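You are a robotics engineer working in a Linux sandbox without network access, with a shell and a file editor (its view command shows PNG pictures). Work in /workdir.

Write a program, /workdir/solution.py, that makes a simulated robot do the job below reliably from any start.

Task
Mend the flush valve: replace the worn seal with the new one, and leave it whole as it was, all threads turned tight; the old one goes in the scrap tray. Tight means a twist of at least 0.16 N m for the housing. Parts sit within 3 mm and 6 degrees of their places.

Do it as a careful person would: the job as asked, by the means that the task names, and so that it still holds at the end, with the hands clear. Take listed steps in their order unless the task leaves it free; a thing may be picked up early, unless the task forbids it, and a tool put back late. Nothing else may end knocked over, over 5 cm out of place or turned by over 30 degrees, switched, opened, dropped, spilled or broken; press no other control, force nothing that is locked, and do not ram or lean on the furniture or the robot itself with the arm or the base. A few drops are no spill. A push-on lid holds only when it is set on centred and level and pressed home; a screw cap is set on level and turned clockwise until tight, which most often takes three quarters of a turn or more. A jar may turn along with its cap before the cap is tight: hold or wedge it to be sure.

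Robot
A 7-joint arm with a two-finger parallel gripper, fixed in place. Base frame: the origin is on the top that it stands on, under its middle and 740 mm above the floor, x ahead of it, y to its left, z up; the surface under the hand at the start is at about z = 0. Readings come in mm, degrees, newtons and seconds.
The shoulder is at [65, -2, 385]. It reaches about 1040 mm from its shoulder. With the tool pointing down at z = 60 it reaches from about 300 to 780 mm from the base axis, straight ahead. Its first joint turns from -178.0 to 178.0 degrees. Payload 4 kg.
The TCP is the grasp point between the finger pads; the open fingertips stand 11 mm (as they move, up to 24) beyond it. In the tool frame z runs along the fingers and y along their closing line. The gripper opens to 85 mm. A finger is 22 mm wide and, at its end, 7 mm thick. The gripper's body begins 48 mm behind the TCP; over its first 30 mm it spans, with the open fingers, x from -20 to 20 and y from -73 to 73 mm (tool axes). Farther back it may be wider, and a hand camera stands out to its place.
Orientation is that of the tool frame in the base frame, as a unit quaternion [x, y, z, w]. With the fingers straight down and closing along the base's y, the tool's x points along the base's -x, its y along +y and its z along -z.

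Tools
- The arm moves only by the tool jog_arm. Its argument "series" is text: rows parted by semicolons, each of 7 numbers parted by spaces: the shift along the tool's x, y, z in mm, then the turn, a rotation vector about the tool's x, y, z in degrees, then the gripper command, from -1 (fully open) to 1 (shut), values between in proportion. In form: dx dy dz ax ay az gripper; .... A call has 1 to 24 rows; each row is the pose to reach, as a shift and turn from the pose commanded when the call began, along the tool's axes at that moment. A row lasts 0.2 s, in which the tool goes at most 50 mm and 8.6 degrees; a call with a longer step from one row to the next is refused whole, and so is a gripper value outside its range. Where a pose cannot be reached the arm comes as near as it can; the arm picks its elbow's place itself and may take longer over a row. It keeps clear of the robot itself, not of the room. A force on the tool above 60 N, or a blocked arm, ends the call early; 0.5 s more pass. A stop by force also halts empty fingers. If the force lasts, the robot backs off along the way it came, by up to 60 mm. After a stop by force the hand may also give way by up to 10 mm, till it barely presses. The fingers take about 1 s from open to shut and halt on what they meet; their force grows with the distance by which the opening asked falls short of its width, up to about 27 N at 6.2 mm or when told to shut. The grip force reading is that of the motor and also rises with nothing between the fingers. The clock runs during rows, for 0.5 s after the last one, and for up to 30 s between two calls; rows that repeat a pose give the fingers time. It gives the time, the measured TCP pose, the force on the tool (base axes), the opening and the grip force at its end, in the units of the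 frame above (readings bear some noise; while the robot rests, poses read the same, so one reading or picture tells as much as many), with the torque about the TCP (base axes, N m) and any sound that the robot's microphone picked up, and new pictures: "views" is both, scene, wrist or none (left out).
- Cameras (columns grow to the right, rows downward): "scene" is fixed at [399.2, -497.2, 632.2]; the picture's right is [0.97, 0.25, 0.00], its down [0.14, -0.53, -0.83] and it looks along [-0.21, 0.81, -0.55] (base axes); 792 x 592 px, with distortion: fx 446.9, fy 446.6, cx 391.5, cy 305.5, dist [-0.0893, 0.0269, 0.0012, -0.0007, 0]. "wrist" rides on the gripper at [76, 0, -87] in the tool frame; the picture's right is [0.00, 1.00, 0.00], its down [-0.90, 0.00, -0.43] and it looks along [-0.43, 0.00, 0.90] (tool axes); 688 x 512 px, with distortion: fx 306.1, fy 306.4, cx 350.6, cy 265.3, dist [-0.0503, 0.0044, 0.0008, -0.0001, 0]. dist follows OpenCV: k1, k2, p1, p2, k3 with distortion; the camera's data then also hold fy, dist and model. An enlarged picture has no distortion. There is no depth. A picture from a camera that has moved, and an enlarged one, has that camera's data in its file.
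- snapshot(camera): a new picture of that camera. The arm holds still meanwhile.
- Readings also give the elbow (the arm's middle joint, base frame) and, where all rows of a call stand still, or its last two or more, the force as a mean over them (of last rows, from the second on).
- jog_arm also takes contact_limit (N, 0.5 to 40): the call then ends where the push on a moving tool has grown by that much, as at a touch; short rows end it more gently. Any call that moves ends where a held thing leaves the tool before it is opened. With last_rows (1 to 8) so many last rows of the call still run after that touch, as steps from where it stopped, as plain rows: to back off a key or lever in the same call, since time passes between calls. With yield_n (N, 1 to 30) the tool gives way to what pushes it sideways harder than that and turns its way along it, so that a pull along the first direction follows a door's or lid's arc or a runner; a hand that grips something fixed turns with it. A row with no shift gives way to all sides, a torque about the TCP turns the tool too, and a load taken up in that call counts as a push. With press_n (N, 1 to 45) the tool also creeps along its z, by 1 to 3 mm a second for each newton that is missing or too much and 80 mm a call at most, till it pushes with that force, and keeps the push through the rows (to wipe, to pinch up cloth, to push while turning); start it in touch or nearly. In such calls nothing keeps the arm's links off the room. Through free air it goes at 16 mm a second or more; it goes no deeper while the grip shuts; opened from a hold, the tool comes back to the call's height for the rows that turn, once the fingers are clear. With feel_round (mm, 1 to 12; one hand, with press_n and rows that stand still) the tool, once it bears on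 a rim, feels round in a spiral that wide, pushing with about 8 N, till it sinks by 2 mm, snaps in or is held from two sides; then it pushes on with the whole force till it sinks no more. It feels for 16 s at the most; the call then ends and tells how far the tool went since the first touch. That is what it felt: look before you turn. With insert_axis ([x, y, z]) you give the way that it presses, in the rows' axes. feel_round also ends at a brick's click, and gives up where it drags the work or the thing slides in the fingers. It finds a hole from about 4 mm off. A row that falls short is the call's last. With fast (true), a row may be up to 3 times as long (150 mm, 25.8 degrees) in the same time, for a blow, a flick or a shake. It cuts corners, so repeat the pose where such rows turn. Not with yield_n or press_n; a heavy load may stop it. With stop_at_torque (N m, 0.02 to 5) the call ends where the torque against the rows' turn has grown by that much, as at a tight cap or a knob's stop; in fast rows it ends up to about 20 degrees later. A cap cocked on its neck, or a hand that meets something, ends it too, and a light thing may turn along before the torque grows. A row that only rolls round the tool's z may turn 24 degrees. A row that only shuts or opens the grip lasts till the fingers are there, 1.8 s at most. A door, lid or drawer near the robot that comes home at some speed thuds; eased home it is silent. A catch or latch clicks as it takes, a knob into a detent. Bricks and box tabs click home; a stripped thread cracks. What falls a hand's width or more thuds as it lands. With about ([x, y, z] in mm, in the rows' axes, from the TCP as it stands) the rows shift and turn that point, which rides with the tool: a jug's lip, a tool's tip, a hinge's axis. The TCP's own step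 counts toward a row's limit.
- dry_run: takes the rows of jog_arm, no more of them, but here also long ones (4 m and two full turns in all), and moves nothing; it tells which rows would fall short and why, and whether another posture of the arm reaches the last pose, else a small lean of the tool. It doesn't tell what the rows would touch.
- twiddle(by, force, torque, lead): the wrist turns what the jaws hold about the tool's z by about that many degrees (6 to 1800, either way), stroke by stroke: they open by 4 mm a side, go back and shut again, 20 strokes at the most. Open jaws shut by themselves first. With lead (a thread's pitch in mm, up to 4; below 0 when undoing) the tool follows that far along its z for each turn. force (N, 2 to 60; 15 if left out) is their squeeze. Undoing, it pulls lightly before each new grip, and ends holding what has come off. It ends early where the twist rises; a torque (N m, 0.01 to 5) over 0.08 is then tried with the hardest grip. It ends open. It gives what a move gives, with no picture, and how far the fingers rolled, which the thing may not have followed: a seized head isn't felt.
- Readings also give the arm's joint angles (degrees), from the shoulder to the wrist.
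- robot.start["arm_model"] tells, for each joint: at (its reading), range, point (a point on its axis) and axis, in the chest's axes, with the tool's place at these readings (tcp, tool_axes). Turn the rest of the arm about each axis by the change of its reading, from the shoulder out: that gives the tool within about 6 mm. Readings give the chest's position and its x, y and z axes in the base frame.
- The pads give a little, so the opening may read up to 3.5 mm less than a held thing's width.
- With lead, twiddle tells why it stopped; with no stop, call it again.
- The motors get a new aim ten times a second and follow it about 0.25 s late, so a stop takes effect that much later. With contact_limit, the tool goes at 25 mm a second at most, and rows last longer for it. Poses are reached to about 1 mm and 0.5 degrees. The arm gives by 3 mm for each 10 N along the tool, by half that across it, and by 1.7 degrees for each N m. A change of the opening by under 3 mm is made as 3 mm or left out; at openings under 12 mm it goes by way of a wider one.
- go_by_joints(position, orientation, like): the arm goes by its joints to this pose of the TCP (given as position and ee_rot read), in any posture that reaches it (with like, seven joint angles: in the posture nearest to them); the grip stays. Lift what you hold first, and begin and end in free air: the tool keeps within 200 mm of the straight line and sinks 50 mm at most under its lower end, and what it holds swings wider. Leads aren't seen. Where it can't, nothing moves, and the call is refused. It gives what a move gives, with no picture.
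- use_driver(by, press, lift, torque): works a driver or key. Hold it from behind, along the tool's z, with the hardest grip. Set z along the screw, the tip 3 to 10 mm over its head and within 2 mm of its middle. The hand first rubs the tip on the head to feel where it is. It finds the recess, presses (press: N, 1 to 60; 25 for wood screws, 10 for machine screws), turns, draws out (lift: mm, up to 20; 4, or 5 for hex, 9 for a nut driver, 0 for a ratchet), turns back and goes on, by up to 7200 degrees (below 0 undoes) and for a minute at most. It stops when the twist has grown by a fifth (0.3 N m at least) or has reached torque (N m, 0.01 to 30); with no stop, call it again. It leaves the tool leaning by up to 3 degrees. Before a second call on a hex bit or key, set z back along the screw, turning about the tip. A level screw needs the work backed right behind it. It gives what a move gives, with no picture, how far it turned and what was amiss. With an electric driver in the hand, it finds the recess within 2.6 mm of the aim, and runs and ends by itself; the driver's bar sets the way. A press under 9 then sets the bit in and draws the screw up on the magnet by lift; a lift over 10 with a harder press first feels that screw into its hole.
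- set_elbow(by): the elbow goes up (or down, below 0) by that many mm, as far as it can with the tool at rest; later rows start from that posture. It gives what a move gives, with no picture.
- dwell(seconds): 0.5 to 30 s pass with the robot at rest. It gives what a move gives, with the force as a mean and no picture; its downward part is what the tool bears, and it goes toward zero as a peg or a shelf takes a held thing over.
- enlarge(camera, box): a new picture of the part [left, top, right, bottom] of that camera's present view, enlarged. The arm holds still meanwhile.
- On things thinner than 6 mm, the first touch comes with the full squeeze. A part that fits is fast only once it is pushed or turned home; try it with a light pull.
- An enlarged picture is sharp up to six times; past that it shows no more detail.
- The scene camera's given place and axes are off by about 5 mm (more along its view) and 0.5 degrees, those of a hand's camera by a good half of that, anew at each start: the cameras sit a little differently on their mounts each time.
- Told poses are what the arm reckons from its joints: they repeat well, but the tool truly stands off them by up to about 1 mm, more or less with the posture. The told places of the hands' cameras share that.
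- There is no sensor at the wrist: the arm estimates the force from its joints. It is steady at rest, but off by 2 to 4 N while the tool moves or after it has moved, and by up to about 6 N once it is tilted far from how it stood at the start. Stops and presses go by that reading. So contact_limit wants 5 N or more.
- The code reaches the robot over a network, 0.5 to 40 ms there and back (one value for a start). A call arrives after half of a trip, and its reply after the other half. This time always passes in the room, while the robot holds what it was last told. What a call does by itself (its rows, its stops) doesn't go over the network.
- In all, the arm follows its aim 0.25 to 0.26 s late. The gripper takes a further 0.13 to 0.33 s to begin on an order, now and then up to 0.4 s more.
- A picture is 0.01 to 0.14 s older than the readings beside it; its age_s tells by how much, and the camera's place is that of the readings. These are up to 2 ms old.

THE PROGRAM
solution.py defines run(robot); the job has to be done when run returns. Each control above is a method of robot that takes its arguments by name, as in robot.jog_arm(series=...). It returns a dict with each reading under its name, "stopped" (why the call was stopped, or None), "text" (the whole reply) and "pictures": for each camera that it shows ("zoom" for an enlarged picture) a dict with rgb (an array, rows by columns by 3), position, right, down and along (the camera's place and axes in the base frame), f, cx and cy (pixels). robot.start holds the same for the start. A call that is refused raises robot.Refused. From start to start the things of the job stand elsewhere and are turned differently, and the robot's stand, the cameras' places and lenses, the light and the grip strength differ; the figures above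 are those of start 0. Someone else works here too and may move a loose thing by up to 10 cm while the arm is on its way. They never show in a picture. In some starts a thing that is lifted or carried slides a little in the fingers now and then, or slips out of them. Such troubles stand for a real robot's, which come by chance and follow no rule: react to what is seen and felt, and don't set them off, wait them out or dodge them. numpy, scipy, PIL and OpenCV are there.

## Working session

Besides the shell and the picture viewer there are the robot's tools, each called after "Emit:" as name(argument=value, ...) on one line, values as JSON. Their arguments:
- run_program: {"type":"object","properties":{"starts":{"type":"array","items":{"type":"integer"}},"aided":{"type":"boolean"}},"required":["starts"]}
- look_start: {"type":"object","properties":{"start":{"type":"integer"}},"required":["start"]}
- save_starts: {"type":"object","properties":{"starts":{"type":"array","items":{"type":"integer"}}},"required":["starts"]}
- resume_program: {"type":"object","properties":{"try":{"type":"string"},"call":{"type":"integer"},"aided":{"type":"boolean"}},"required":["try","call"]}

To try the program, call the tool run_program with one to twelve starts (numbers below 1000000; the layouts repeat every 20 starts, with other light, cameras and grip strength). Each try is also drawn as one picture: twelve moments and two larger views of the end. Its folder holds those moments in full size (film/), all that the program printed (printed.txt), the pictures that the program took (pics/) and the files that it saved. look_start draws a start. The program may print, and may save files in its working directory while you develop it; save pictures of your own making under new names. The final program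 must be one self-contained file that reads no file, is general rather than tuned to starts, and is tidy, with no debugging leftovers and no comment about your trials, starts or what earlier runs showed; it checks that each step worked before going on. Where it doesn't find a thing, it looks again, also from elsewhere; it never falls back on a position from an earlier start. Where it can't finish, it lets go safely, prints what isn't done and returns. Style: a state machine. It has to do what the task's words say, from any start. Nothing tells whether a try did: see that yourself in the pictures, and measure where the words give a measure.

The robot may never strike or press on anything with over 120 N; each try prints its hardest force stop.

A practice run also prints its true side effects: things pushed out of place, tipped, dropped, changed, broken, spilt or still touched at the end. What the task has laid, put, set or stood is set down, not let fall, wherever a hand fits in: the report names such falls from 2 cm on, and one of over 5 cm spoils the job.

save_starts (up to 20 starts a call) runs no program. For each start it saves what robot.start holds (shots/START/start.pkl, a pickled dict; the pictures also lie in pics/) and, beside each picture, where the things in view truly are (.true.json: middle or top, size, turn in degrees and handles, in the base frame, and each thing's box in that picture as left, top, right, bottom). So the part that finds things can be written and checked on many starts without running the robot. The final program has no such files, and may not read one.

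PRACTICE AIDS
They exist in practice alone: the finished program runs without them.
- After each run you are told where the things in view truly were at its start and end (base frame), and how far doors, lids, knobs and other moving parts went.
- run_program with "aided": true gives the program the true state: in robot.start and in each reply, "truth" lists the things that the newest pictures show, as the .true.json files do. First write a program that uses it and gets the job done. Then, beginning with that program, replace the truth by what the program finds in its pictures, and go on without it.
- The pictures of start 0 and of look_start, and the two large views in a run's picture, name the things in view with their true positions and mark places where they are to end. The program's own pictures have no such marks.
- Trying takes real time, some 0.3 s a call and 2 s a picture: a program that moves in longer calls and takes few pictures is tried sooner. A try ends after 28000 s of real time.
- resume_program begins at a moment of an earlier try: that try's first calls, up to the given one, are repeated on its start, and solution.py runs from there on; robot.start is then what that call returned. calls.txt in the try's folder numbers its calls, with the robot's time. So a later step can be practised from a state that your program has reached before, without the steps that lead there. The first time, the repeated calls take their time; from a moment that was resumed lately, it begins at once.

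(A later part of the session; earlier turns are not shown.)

View /workdir/runs/042_start6/film.png

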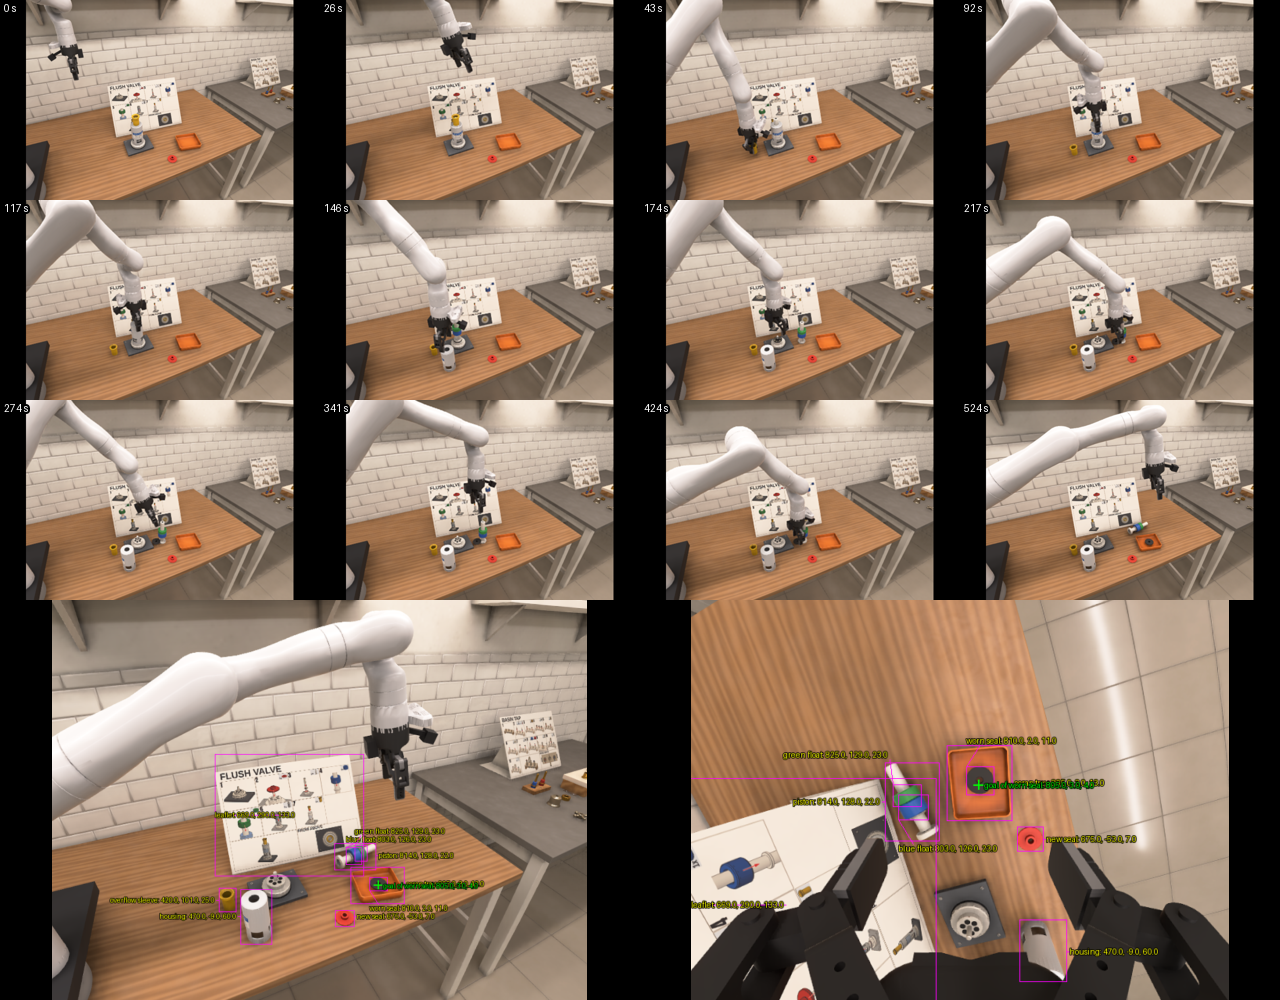

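```bash
cd /workdir; wc -l src/*; cat src/00_head.py src/20_bench.py
```

```text
  108 src/00_head.py
   91 src/10_vision.py
  200 src/15_shapes.py
   86 src/17_eyes.py
  149 src/20_bench.py
  148 src/30_arm.py
  610 src/40_job.py
 1392 total
"""Replaces the worn seal of a flush valve.

The overflow sleeve, the housing and the piston with its floats come off in turn and are stood on
the bench. The worn seal goes into the scrap tray, the new one onto the pin, and the valve is built
up again. Lengths are in mm and angles in degrees, in the robot's base frame.
"""
from collections import Counter
from contextlib import suppress
from dataclasses import dataclass, field, replace
from enum import Enum, auto
from itertools import chain, islice, product

import cv2
import numpy as np
from scipy import ndimage
from scipy.optimize import least_squares
from scipy.spatial.transform import Rotation as Rot

UP = np.array([0.0, 0.0, 1.0])
FLIP = Rot.from_quat([1, 0, 0, 0])
WORK_RANGE = (160.0, 1050.0)    # distances from the robot at which things are looked for
SHOULDER = np.array([60.0, 0.0, 385.0])
WRIST_RANGE = (275.0, 695.0)    # distances from the shoulder at which the wrist does well
HAND_LENGTH = 305.0             # from the wrist to the TCP
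DOWN_REACH = (315.0, 750.0)     # outside these distances the tool has to lean
MOST_LEAN = 62.0                # of the tool, close over the bench
LEAST_OVERLAP = 0.42            # of a colour with a silhouette, for a thing to count as seen
LEAST_CONTOUR = 0.40            # share of a contour that a fit has to find
CLEAR_EDGE = 0.07               # change in log brightness that makes an edge
FULL_OPENING = 85.0
TOUCH = 6.0                     # N
TIGHT = 0.45                    # N m at the wrist, well over the 0.16 that the housing needs
PITCH = 4.0                     # of the housing's thread
WINDING = 540.0                 # how far the housing turns on it
THREAD = PITCH * WINDING / 360  # and how far that takes it down
LOOK = 45.0                     # height of the TCP over a part for a close look
SIDE_ROOM = 12.0
HEAD_ROOM = 12.0
TALL = 280.0                    # height taken for whatever else stands on the bench
SHELF = 210.0                   # depth of the strip along the wall that the hand keeps out of
ROBOT_FOOT = (230.0, 130.0)     # radius and height of what the robot stands on
FREE_STEP = 45.0                # per row
CARRY_STEP = 20.0               # per row, with a part in the hand
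MOST_TRIES = 12                 # per step
DARK_OFFSET = 6.0
WOOD_TINT = np.log([170.0, 125.0, 90.0])

# Tests on brightness and on the log ratios u (red to green) and v (blue to green).
COLOURS = {
    "wood": lambda light, u, v: np.minimum.reduce(
        [0.15 - np.hypot(u, v), 0.2 * (0.8 + light), 0.2 * (0.5 - light)]),
    "yellow": lambda light, u, v: np.minimum(-v - np.maximum(2 * u, -u - 0.2) - 0.25, 2.0 + light),
    "red": lambda light, u, v: np.minimum(u + np.minimum(v, 0.2) - 0.3, u - 0.2),
    "orange": lambda light, u, v: np.minimum(np.minimum(u - 0.07, 0.02 - v), u - v - 0.26),
    "green": lambda light, u, v: -u - 0.55 - 0.5 * np.maximum(v - 0.45, 0),
    "floats": lambda light, u, v: np.maximum(-u - 0.55, v - 0.8),
    "pale": lambda light, u, v: np.minimum(v - u - 0.27, 0.5 * (light + 0.9)),
    "dark": lambda light, u, v: np.minimum(-light - 0.3, np.maximum(v - u - 0.2, -light - 1.3)),
}


@dataclass(frozen=True)
class Part:
    """A round part. Its heights count from its own foot."""
    name: str
    colour: str
    profile: tuple          # (radius, height) along the outside, from the foot up
    rims: tuple = ()        # further circles that show as edges on its top or on its foot
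    mark: tuple = ()        # a colour, and a piece that has it throughout: tells top from foot
    coloured: tuple = ()    # the piece of the profile that has the colour, if not all of it
    loose: tuple = (0, 0)   # heights between which the profile has play
    seat: float = 0.0       # height of the foot when on the valve
    grip: float = 0.0       # height of the TCP when held
    width: float = 0.0      # width where it is held
    squeeze: float = 0.0    # opening asked for to hold it
    falls: tuple = ()       # tilts at which it may come to rest when it falls over
    side_grip: float = 0.0  # height at which it is taken then

    @property
    def height(self):
        return self.profile[-1][1]

    @property
    def radius(self):
        return max(r for r, _ in self.profile)


SLEEVE = Part("overflow sleeve", "yellow", ((15, 0), (15, 39), (18.95, 43), (18.95, 48.9), (18, 50)),
              rims=((15.6, 50), (11.5, 46), (11.5, 0)), seat=149, grip=36, width=38,
              falls=(85, 180), side_grip=45)
HOUSING = Part("housing", "pale", ((29, 0), (29, 116.7), (26.8, 119)),
               rims=((11.6, 119), (26.8, 119), (25, 0)), mark=("pale", ((27, 82), (27, 106))),
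               seat=30, grip=112, width=58, falls=(90, 180), side_grip=100)
PISTON = Part("piston", "floats",
              ((21, 0), (21, 9), (11, 9), (11, 46), (22, 46), (22, 91), (11, 91), (11, 136.6), (9.5, 138)),
              rims=((5.7, 138),), mark=("green", ((18, 77), (18, 91))), coloured=((22, 46), (22, 91)),
              loose=(45, 92), seat=46, grip=122, width=22, falls=(90,), side_grip=124)
NEW_SEAL = Part("new seal", "red",
                ((22.7, 0), (23.4, 0.8), (23.4, 3.1), (22.6, 4), (9.5, 4), (9.5, 12.1), (8.8, 13)),
                rims=((5.5, 13), (5.5, 0)), seat=42, grip=29, width=19, squeeze=14.5,
                falls=(20, 50, 130, 160, 180), side_grip=2)
WORN_SEAL = replace(NEW_SEAL, name="worn seal", colour="dark", rims=(), squeeze=0.0)
SEALS = (NEW_SEAL, WORN_SEAL)
TRAY = Part("scrap tray", "orange", ((56, 0), (60, 26)))
TRAY_FLOOR = 4.0
PLATE = (140.0, 110.0, 12.0)    # of the valve's base, square to the bench
BASE = Part("base", "pale", ((89, 0), (89, 12), (42, 12), (42, 30), (26, 30), (26, 42), (5, 42), (5, 70)))


# ---------------------------------------------------------------- the bench and what stands on it

def level_discs(centres, radii, axis, side):
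    """Level discs (x, y, z, radius) over (side 1) or under (side -1) rings with a common axis."""
    return np.column_stack([centres + side * np.hypot(*axis[:2]) * np.outer(radii, UP), radii])


def hand_discs(position, rotation, width):
    """Discs under the fingers, the gripper's body, the camera and the wrist."""
    pad, tip = width / 2, fingertips(width)
    pairs = [(pad + 4, tip, 12), (pad + 10, tip - 22, 16), (pad + 14, tip - 44, 20), (50, -46, 28)]
    rings = [(0, side * y, z, radius) for y, z, radius in pairs for side in (-1, 1)]
    rings = np.array(rings + [(0, 0, -46, 40), (78, 0, -65, 28), (-50, 0, -85, 28),
                              (0, 0, -130, 45), (0, 0, -220, 48), (0, 0, -HAND_LENGTH, 60)])
    return level_discs(position + rotation.apply(rings[:, :3]), rings[:, 3], rotation.apply(UP), -1)


def part_discs(part, pose, side):
    centres = pose.foot + np.outer(np.linspace(0, part.height, 5), pose.axis)
    return level_discs(centres, np.full(5, part.radius + 18 * (part is TRAY)), pose.axis, side)


class Bench:
    """Where the parts are, and a map of the top, made of the cells that some picture showed bare."""

    CELL = 10.0
    SPAN = 1100.0

    def __init__(self):
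        ticks = np.arange(-self.SPAN, self.SPAN, self.CELL)
        self.cells = np.stack(np.meshgrid(ticks, ticks, [0.0], indexing="ij"), axis=-1)[:, :, 0]
        self.bare = np.zeros(self.cells.shape[:2], bool)
        self.to_edge = self.to_tall = np.zeros(self.bare.shape)
        self.fixed = np.zeros((0, 4))
        self.backward, self.back = np.zeros(2), np.inf
        self.valve = None
        self.poses = {}

    def add(self, view):
        pixels = view.project(self.cells)
        ahead = unit(self.cells - view.position) @ view.axes[:, 2] > 0.5
        bare = ahead & view.shows(pixels) & view.lookup((view.signal("wood") > 0) & ~view.hidden, pixels)
        self.bare |= ndimage.binary_opening(bare, np.ones((2, 2)))

    def survey(self, front):
        """Measures the room round each cell. What hides the top, known things aside, counts as tall.

        front: a point before the bench. The wall with its shelf is on the other long side.
        """
        labels, count = ndimage.label(self.bare)
        top = labels == 1 + np.argmax(ndimage.sum(self.bare, labels, range(1, count + 1)))
        hull = np.zeros(top.shape, np.uint8)
        cv2.fillConvexPoly(hull, cv2.convexHull(np.argwhere(top)[:, ::-1].astype(np.int32)), 1)
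        angle = cv2.minAreaRect(self.cells[top][:, :2].astype(np.float32))[2]
        across = heading(angle + 90 * round((azimuth(self.valve) - angle) / 90) + 90)[:2]
        self.backward = across * np.sign((self.valve - front[:2]) @ across)
        depth = self.cells[..., :2] @ self.backward
        self.back = depth[top].max() - SHELF
        hidden = (hull > 0) & ~top & (self.distance(self.valve) > BASE.radius + 15)
        for part, pose in self.poses.items():
            hidden &= self.distance(pose.foot) > 1.3 * part.radius + 20
        hidden = ndimage.binary_opening(hidden, np.ones((5, 5)))
        self.to_edge = ndimage.distance_transform_edt((hull > 0) & (depth < self.back)) * self.CELL
        self.to_tall = ndimage.distance_transform_edt(~hidden) * self.CELL
        outline = self.cells[hidden & ~ndimage.binary_erosion(hidden)]
        tall = [(x, y, TALL if np.hypot(x, y) > ROBOT_FOOT[0] else ROBOT_FOOT[1], 0.0) for x, y, _ in outline]
        offsets = product(*(np.arange(5 - side / 2, side / 2, 10) for side in PLATE[:2]))
        plate = [(*self.valve + a * across[::-1] * [1, -1] + b * across, PLATE[2], 5.0) for a, b in offsets]
        self.fixed = np.array(tall + plate + [(*self.valve, h, r) for r, h in BASE.profile[3::2]])

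    def distance(self, xy):
        return np.linalg.norm(self.cells[..., :2] - xy[:2], axis=2)

    def lookup(self, table, points):
        index = np.round((points[..., :2] + self.SPAN) / self.CELL).astype(int).clip(0, len(table) - 1)
        return table[index[..., 0], index[..., 1]]

    def seated(self, part):
        return Pose(at(self.valve, part.seat))

    def on_valve(self, pose):
        return np.linalg.norm(pose.foot[:2] - self.valve) < 12 and pose.tilt < 30

    def valve_top(self):
        tops = [pose.point(part.height)[2] for part, pose in self.poses.items() if self.on_valve(pose)]
        return max([BASE.height] + tops)

    def clear_of_shelf(self, xy):
        """The nearest place over which the hand may go high."""
        return xy - max(xy @ self.backward - self.back + 90, 0.0) * self.backward

    def places(self, view, xy, reach, fallen):
        """The places near a point, in plain sight, on which a part may rest or may have fallen."""
        places = places_round(xy, reach)
        if self.to_edge.any():
            sight = places[:, None] + np.linspace(0, TALL / view.position[2], 9)[:, None].clip(0, 1) * (
                view.position - places[:, None])
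            places = places[(self.lookup(self.to_edge, places) > 0) & self.lookup(self.to_tall, sight).all(axis=1)]
        away = np.linalg.norm(places[:, :2] - self.valve, axis=1)
        if not fallen:
            return places[away > 55]
        steps = [places[(away > 20) & (away < r + 10)] + h * UP for r, h in BASE.profile[1:-1:2]]
        by_tray = np.linalg.norm((places - self.poses[TRAY].foot)[:, :2], axis=1) < TRAY.radius + 10
        return np.vstack([places[away > 55], *steps, places[by_tray] + TRAY.height / 2 * UP])

    def covered(self, view, but):
        """The pixels of the hand, the valve's base and the known things other than one."""
        base = [(r + 2, h) for r, h in BASE.profile[2 if but is HOUSING else 4:]]
        mask = view.hidden | silhouette(view, base, Pose(at(self.valve, 0)))
        for part, pose in self.poses.items():
            if part is not but and part is not TRAY:
                mask = mask | silhouette(view, part.profile, pose)
        return mask

    def gaps(self, discs, but=None):
        """The sideways and the upright gaps between discs of the hand and the tops of all on the bench."""
        loose = [part_discs(part, pose, 1) for part, pose in self.poses.items() if part is not but]
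        tops = np.vstack([self.fixed, *loose])
        apart = np.linalg.norm(discs[:, None, :2] - tops[:, :2], axis=2)
        return apart - discs[:, 3:] - tops[:, 3], discs[:, 2:3] - tops[:, 2]

    def headroom(self, discs):
        """How far the hand is above whatever is under it or close beside it."""
        sideways, upright = self.gaps(discs)
        return upright[sideways < SIDE_ROOM].min(initial=discs[:, 2].min())

    def crowding(self, discs, but):
        """A measure of how near the hand is to things; 0 in free air."""
        gap = np.maximum(*self.gaps(discs, but)).min(axis=1)
        return (4 * np.maximum(15 - gap, 0) ** 2 + 2 * np.maximum(40 - gap, 0)).sum()

    def free_spots(self, part, near, avoided):
        """Places for a part, the best first, each with a cost for want of room and for being far off."""
        away = self.distance(np.zeros(2))
        ways = [self.cells + share * (at(self.valve, 0) - self.cells) for share in (0, 0.25, 0.5)]
        room = [self.to_edge - 100, away - 325, 700 - away, self.distance(self.valve) - 95 - part.radius]
        room += [self.lookup(self.to_tall, way) - 100 for way in ways]
        room += [self.distance(xy) - 60 for xy in avoided]
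        for other, pose in self.poses.items():
            if other is not part and not self.on_valve(pose):
                wanted = 115 if other in (TRAY, NEW_SEAL) else 100
                room += [self.distance(pose.point(other.height / 2)) - wanted]
        cost = 1.2 * self.distance(near) - 10 * np.minimum(np.min(room, axis=0), 15)
        cost -= 0.8 * np.minimum(self.to_edge, 220)
        while True:
            best = np.unravel_index(np.argmin(cost), cost.shape)
            yield self.cells[best], cost[best]
            cost[self.distance(self.cells[best]) < 70] = np.inf
```

```bash
cd /workdir; cat src/30_arm.py src/17_eyes.py
```

```text
# ---------------------------------------------------------------- the arm

class Trouble(Exception):
    """Something didn't go as planned."""


class Slip(Trouble):
    """The part has left the fingers."""


def azimuth(point):
    return np.degrees(np.arctan2(point[1], point[0]))


def wrapped(angle):
    return (angle + 180.0) % 360.0 - 180.0


def about_z(angle):
    return Rot.from_euler("z", angle, degrees=True)


def pointing_down(point, twist=0.0, lean=None):
    """The tool over a point. Untwisted, its camera is on the far side; a lean tips it outward."""
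    if lean is None:
        away = np.hypot(point[0], point[1])
        lean = (away - np.clip(away, *DOWN_REACH)) / 4.5
    return (about_z(azimuth(point)) * Rot.from_euler("y", -lean, degrees=True)
            * about_z(twist) * FLIP)


class Arm:
    """Moves the tool in the base frame, always starting from its measured pose."""

    def __init__(self, robot):
        self.robot = robot
        self.reply = robot.start
        self.opening = FULL_OPENING

    @property
    def position(self):
        return np.array(self.reply["position"], float)

    @property
    def rotation(self):
        return Rot.from_quat(self.reply["ee_rot"])

    @property
    def bearing(self):
        """The azimuth of the fingers' closing line."""
        return azimuth(self.rotation.apply([0, 1, 0]))

    @property
    def width(self):
        return self.reply["grip_width"]

    def series(self, poses):
        """The rows for these poses. A turn runs on past half a circle without a jump."""
        origin, back = self.position, self.rotation.inv()
        grip = np.clip(1 - 2 * self.opening / FULL_OPENING, -1, 1)
        rows, turn = [], np.zeros(3)
        for position, rotation in poses:
            before, turn = turn, (back * rotation).as_rotvec(degrees=True)
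            if np.linalg.norm(turn - before) > 180:
                turn = turn - 360 * unit(turn)
            rows.append(" ".join(f"{value:.3f}" for value in (*back.apply(position - origin), *turn, grip)))
        return ";".join(rows)

    def jog(self, poses, **options):
        """Runs rows; tells whether they all ran to their end."""
        self.reply = self.robot.jog_arm(series=self.series(poses), **options)
        if "left the tool" in (self.reply["stopped"] or ""):
            raise Slip("the part slipped out of the fingers")
        return not self.reply["stopped"] and "out of reach" not in self.reply["text"]

    def line(self, position, rotation, step):
        """The poses along a straight line. The tool rolls the way that its last joint allows."""
        start, held = self.position, self.rotation
        swing = turn_between(held.apply(UP), rotation.apply(UP))
        roll = ((swing * held).inv() * rotation).as_rotvec(degrees=True)[2]
        if abs(roll) > 45:
            last_joint = self.reply["joint angles"][6] - wrapped(azimuth(position) - azimuth(start))
            roll = last_joint - wrapped(last_joint - roll)
        swing = swing.as_rotvec(degrees=True)
        rows = int(max(np.linalg.norm(position - start) / step, (np.linalg.norm(swing) + abs(roll)) / 8.0)) + 1
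        return [(start + s * (position - start), Rot.from_rotvec(s * swing, degrees=True) * held * about_z(s * roll))
                for s in np.arange(1, rows + 1) / rows]

    def run_line(self, position, rotation, step, **options):
        """Goes along a straight line; tells whether it got there."""
        rotation = self.rotation if rotation is None else rotation
        while True:
            poses = self.line(position, rotation, step)
            if not self.jog(poses[:20], **options):
                return False
            if len(poses) <= 20:
                return True

    def move(self, position, rotation=None, step=FREE_STEP):
        """Goes through free air."""
        if not self.run_line(position, rotation, step):
            raise Trouble("the arm didn't get where it was sent")

    def feel_to(self, position, rotation=None, limit=TOUCH):
        """Goes slowly toward a position; tells whether it met something on the way."""
        return not self.run_line(position, rotation, 5.0, contact_limit=limit)

    def settle(self, position, rotation):
        """Goes to a pose nearby and corrects it until its reading is close."""
        for _ in range(4):
            turned = np.degrees((rotation * self.rotation.inv()).magnitude())
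            if np.linalg.norm(position - self.position) < 0.4 and turned < 0.3:
                return
            self.move(position, rotation, CARRY_STEP)

    def feel_round(self, radius):
        """Presses lightly and feels round for the hole."""
        self.jog([(self.position, self.rotation)] * 2, press_n=8, feel_round=radius)

    def open_to(self, opening):
        if opening != self.opening:
            self.opening = opening
            self.jog([(self.position, self.rotation)])

    def reaches(self, position, rotation):
        """Whether the arm can come down to a pose from above."""
        poses = self.line(position + 80 * UP, rotation, 100.0)[::-3][::-1] + [(position, rotation)]
        return "short" not in self.robot.dry_run(series=self.series(poses))["text"]

    def rolled_to(self, angle):
        """The upright tool with its last joint at about this angle."""
        upright = turn_between(self.rotation.apply(UP), -UP) * self.rotation
        return about_z(angle - self.reply["joint angles"][6]) * upright

    def raise_elbow(self):
        """Takes the plain posture, with the elbow over the line from the shoulder to the hand."""
        if abs(self.reply["joint angles"][2]) > 25:
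            plain = [azimuth(self.position), 15, 0, 90, 0, 70, 0]
            with suppress(self.robot.Refused):
                self.reply = self.robot.go_by_joints(
                    position=self.reply["position"], orientation=self.reply["ee_rot"], like=plain)

    def twiddle(self, **options):
        """Turns what the jaws hold, stroke by stroke; gives the angle."""
        self.reply = self.robot.twiddle(**options)
        self.opening = self.width
        return abs(self.reply["fingers rolled"])

# ---------------------------------------------------------------- the cameras

def fingertips(width):
    """How far the fingertips stand beyond the TCP at an opening."""
    return 24.0 - 13.0 * (width / FULL_OPENING) ** 2.5


def hand_hulls(width):
    """Convex bodies that cover what the hand's camera sees of the gripper, in the tool frame."""
    def plate(half, inner, outer, z):
        return [(x, y, z) for x in (-half, half) for y in (inner, outer)]

    pad, tip = width / 2, fingertips(width)
    finger = [plate(12.5, pad - 0.5, pad + 9, tip + 1.5) + plate(12.5, pad - 0.5, pad + 9, tip - 40),
              plate(14, pad + 5, pad + 16, tip - 13) + plate(19, pad + 2, pad + 28, tip - 46),
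              plate(19, pad + 2, pad + 28, tip - 44) + plate(19, 9, 72, -68)]
    body = plate(10, -50, 50, -47) + plate(41, -50, 50, -65)
    return [np.array(hull) * [1, side, 1] for hull in finger for side in (-1, 1)] + [np.array(body)]


class Eyes:
    """Takes pictures, and knows how the hand's camera sits on its mount."""

    def __init__(self, robot, arm):
        self.robot, self.arm = robot, arm
        self.mounts = {"wrist": np.zeros(6), "scene": np.zeros(6)}
        pictures = robot.start["pictures"]
        self.tints = {camera: wood_tint(pictures[camera]["rgb"]) for camera in self.mounts}
        self.first = {camera: self.view(camera, pictures[camera]) for camera in self.mounts}
        self.first_tool = arm.position, arm.rotation

    def view(self, camera, picture):
        arm = self.arm
        view = View(picture, self.tints[camera], self.mounts[camera])
        view.hidden = view.fill(arm.position + arm.rotation.apply(hull) for hull in hand_hulls(arm.width))
        return view

    def look(self, camera="wrist", over_bench=False):
        """A whole picture. One that is mostly of the bench also renews the bench's tint."""
        picture = self.robot.snapshot(camera=camera)["pictures"][camera]
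        if over_bench:
            self.tints[camera] = wood_tint(picture["rgb"])
        return self.view(camera, picture)

    def close_up(self, part, poses):
        """An enlarged picture by the hand's camera that shows a part in any of these poses."""
        points = np.vstack([pose.place(circle(r + 8, h, 16)) for pose in poses for r, h in part.profile])
        in_tool = self.arm.rotation.inv().apply(points - self.arm.position)
        camera = self.first["wrist"]
        pixels = camera.project(self.first_tool[0] + self.first_tool[1].apply(in_tool))
        low, high = pixels.min(axis=0), pixels.max(axis=0)
        half = np.clip(((high - low + 16) / camera.size).max(), 0.2, 0.95) * camera.size / 2
        middle = np.clip((low + high) / 2, half, camera.size - half)
        box = [int(value) for value in (*(middle - half), *(middle + half))]
        return self.view("wrist", self.robot.enlarge(camera="wrist", box=box)["pictures"]["zoom"])

    def measure(self, part, guesses, freedom, least=LEAST_CONTOUR):
        """The pose, near one of the guesses, that fits a close-up best; None if the part isn't there."""
        view = self.close_up(part, guesses)
        least_filled = LEAST_OVERLAP / (2 if part.coloured else 1)     # floats slide on their tube
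        best, best_score = None, least + LEAST_OVERLAP
        for guess in guesses:
            pose, found = fit(view, part, guess, freedom, self.arm.rotation.apply([0, 1, 0]))
            filled = overlap(view, part, pose, view.hidden)
            if found > least and filled > least_filled and found + filled > best_score:
                best, best_score = pose, found + filled
        return best

    def calibrate(self, sightings, height):
        """Corrects the mount from (view, point) sightings of one point at a known height; gives its place."""
        def misses(unknown):
            mount, place = unknown[:6], at(unknown[6:8], height + unknown[8])
            terms = [unknown[:3] / 3.0, unknown[3:6] / 0.35, unknown[8:] / 0.7]
            for view, point in sightings:
                view.remount(mount)
                seen = (point - view.told_position) @ view.told_axes
                miss = (place - view.position) @ view.axes - seen
                depth = miss @ unit(seen)
                terms += [(miss - depth * unit(seen)) / 0.25, [depth / (4e-5 * seen @ seen)]]
            return np.concatenate(terms)

        start = np.concatenate([np.zeros(6), np.mean([point[:2] for _, point in sightings], axis=0), [0]])
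        solved = least_squares(misses, start, loss="soft_l1", f_scale=2.0).x
        self.mounts["wrist"] = solved[:6]
        return solved[6:8]
```

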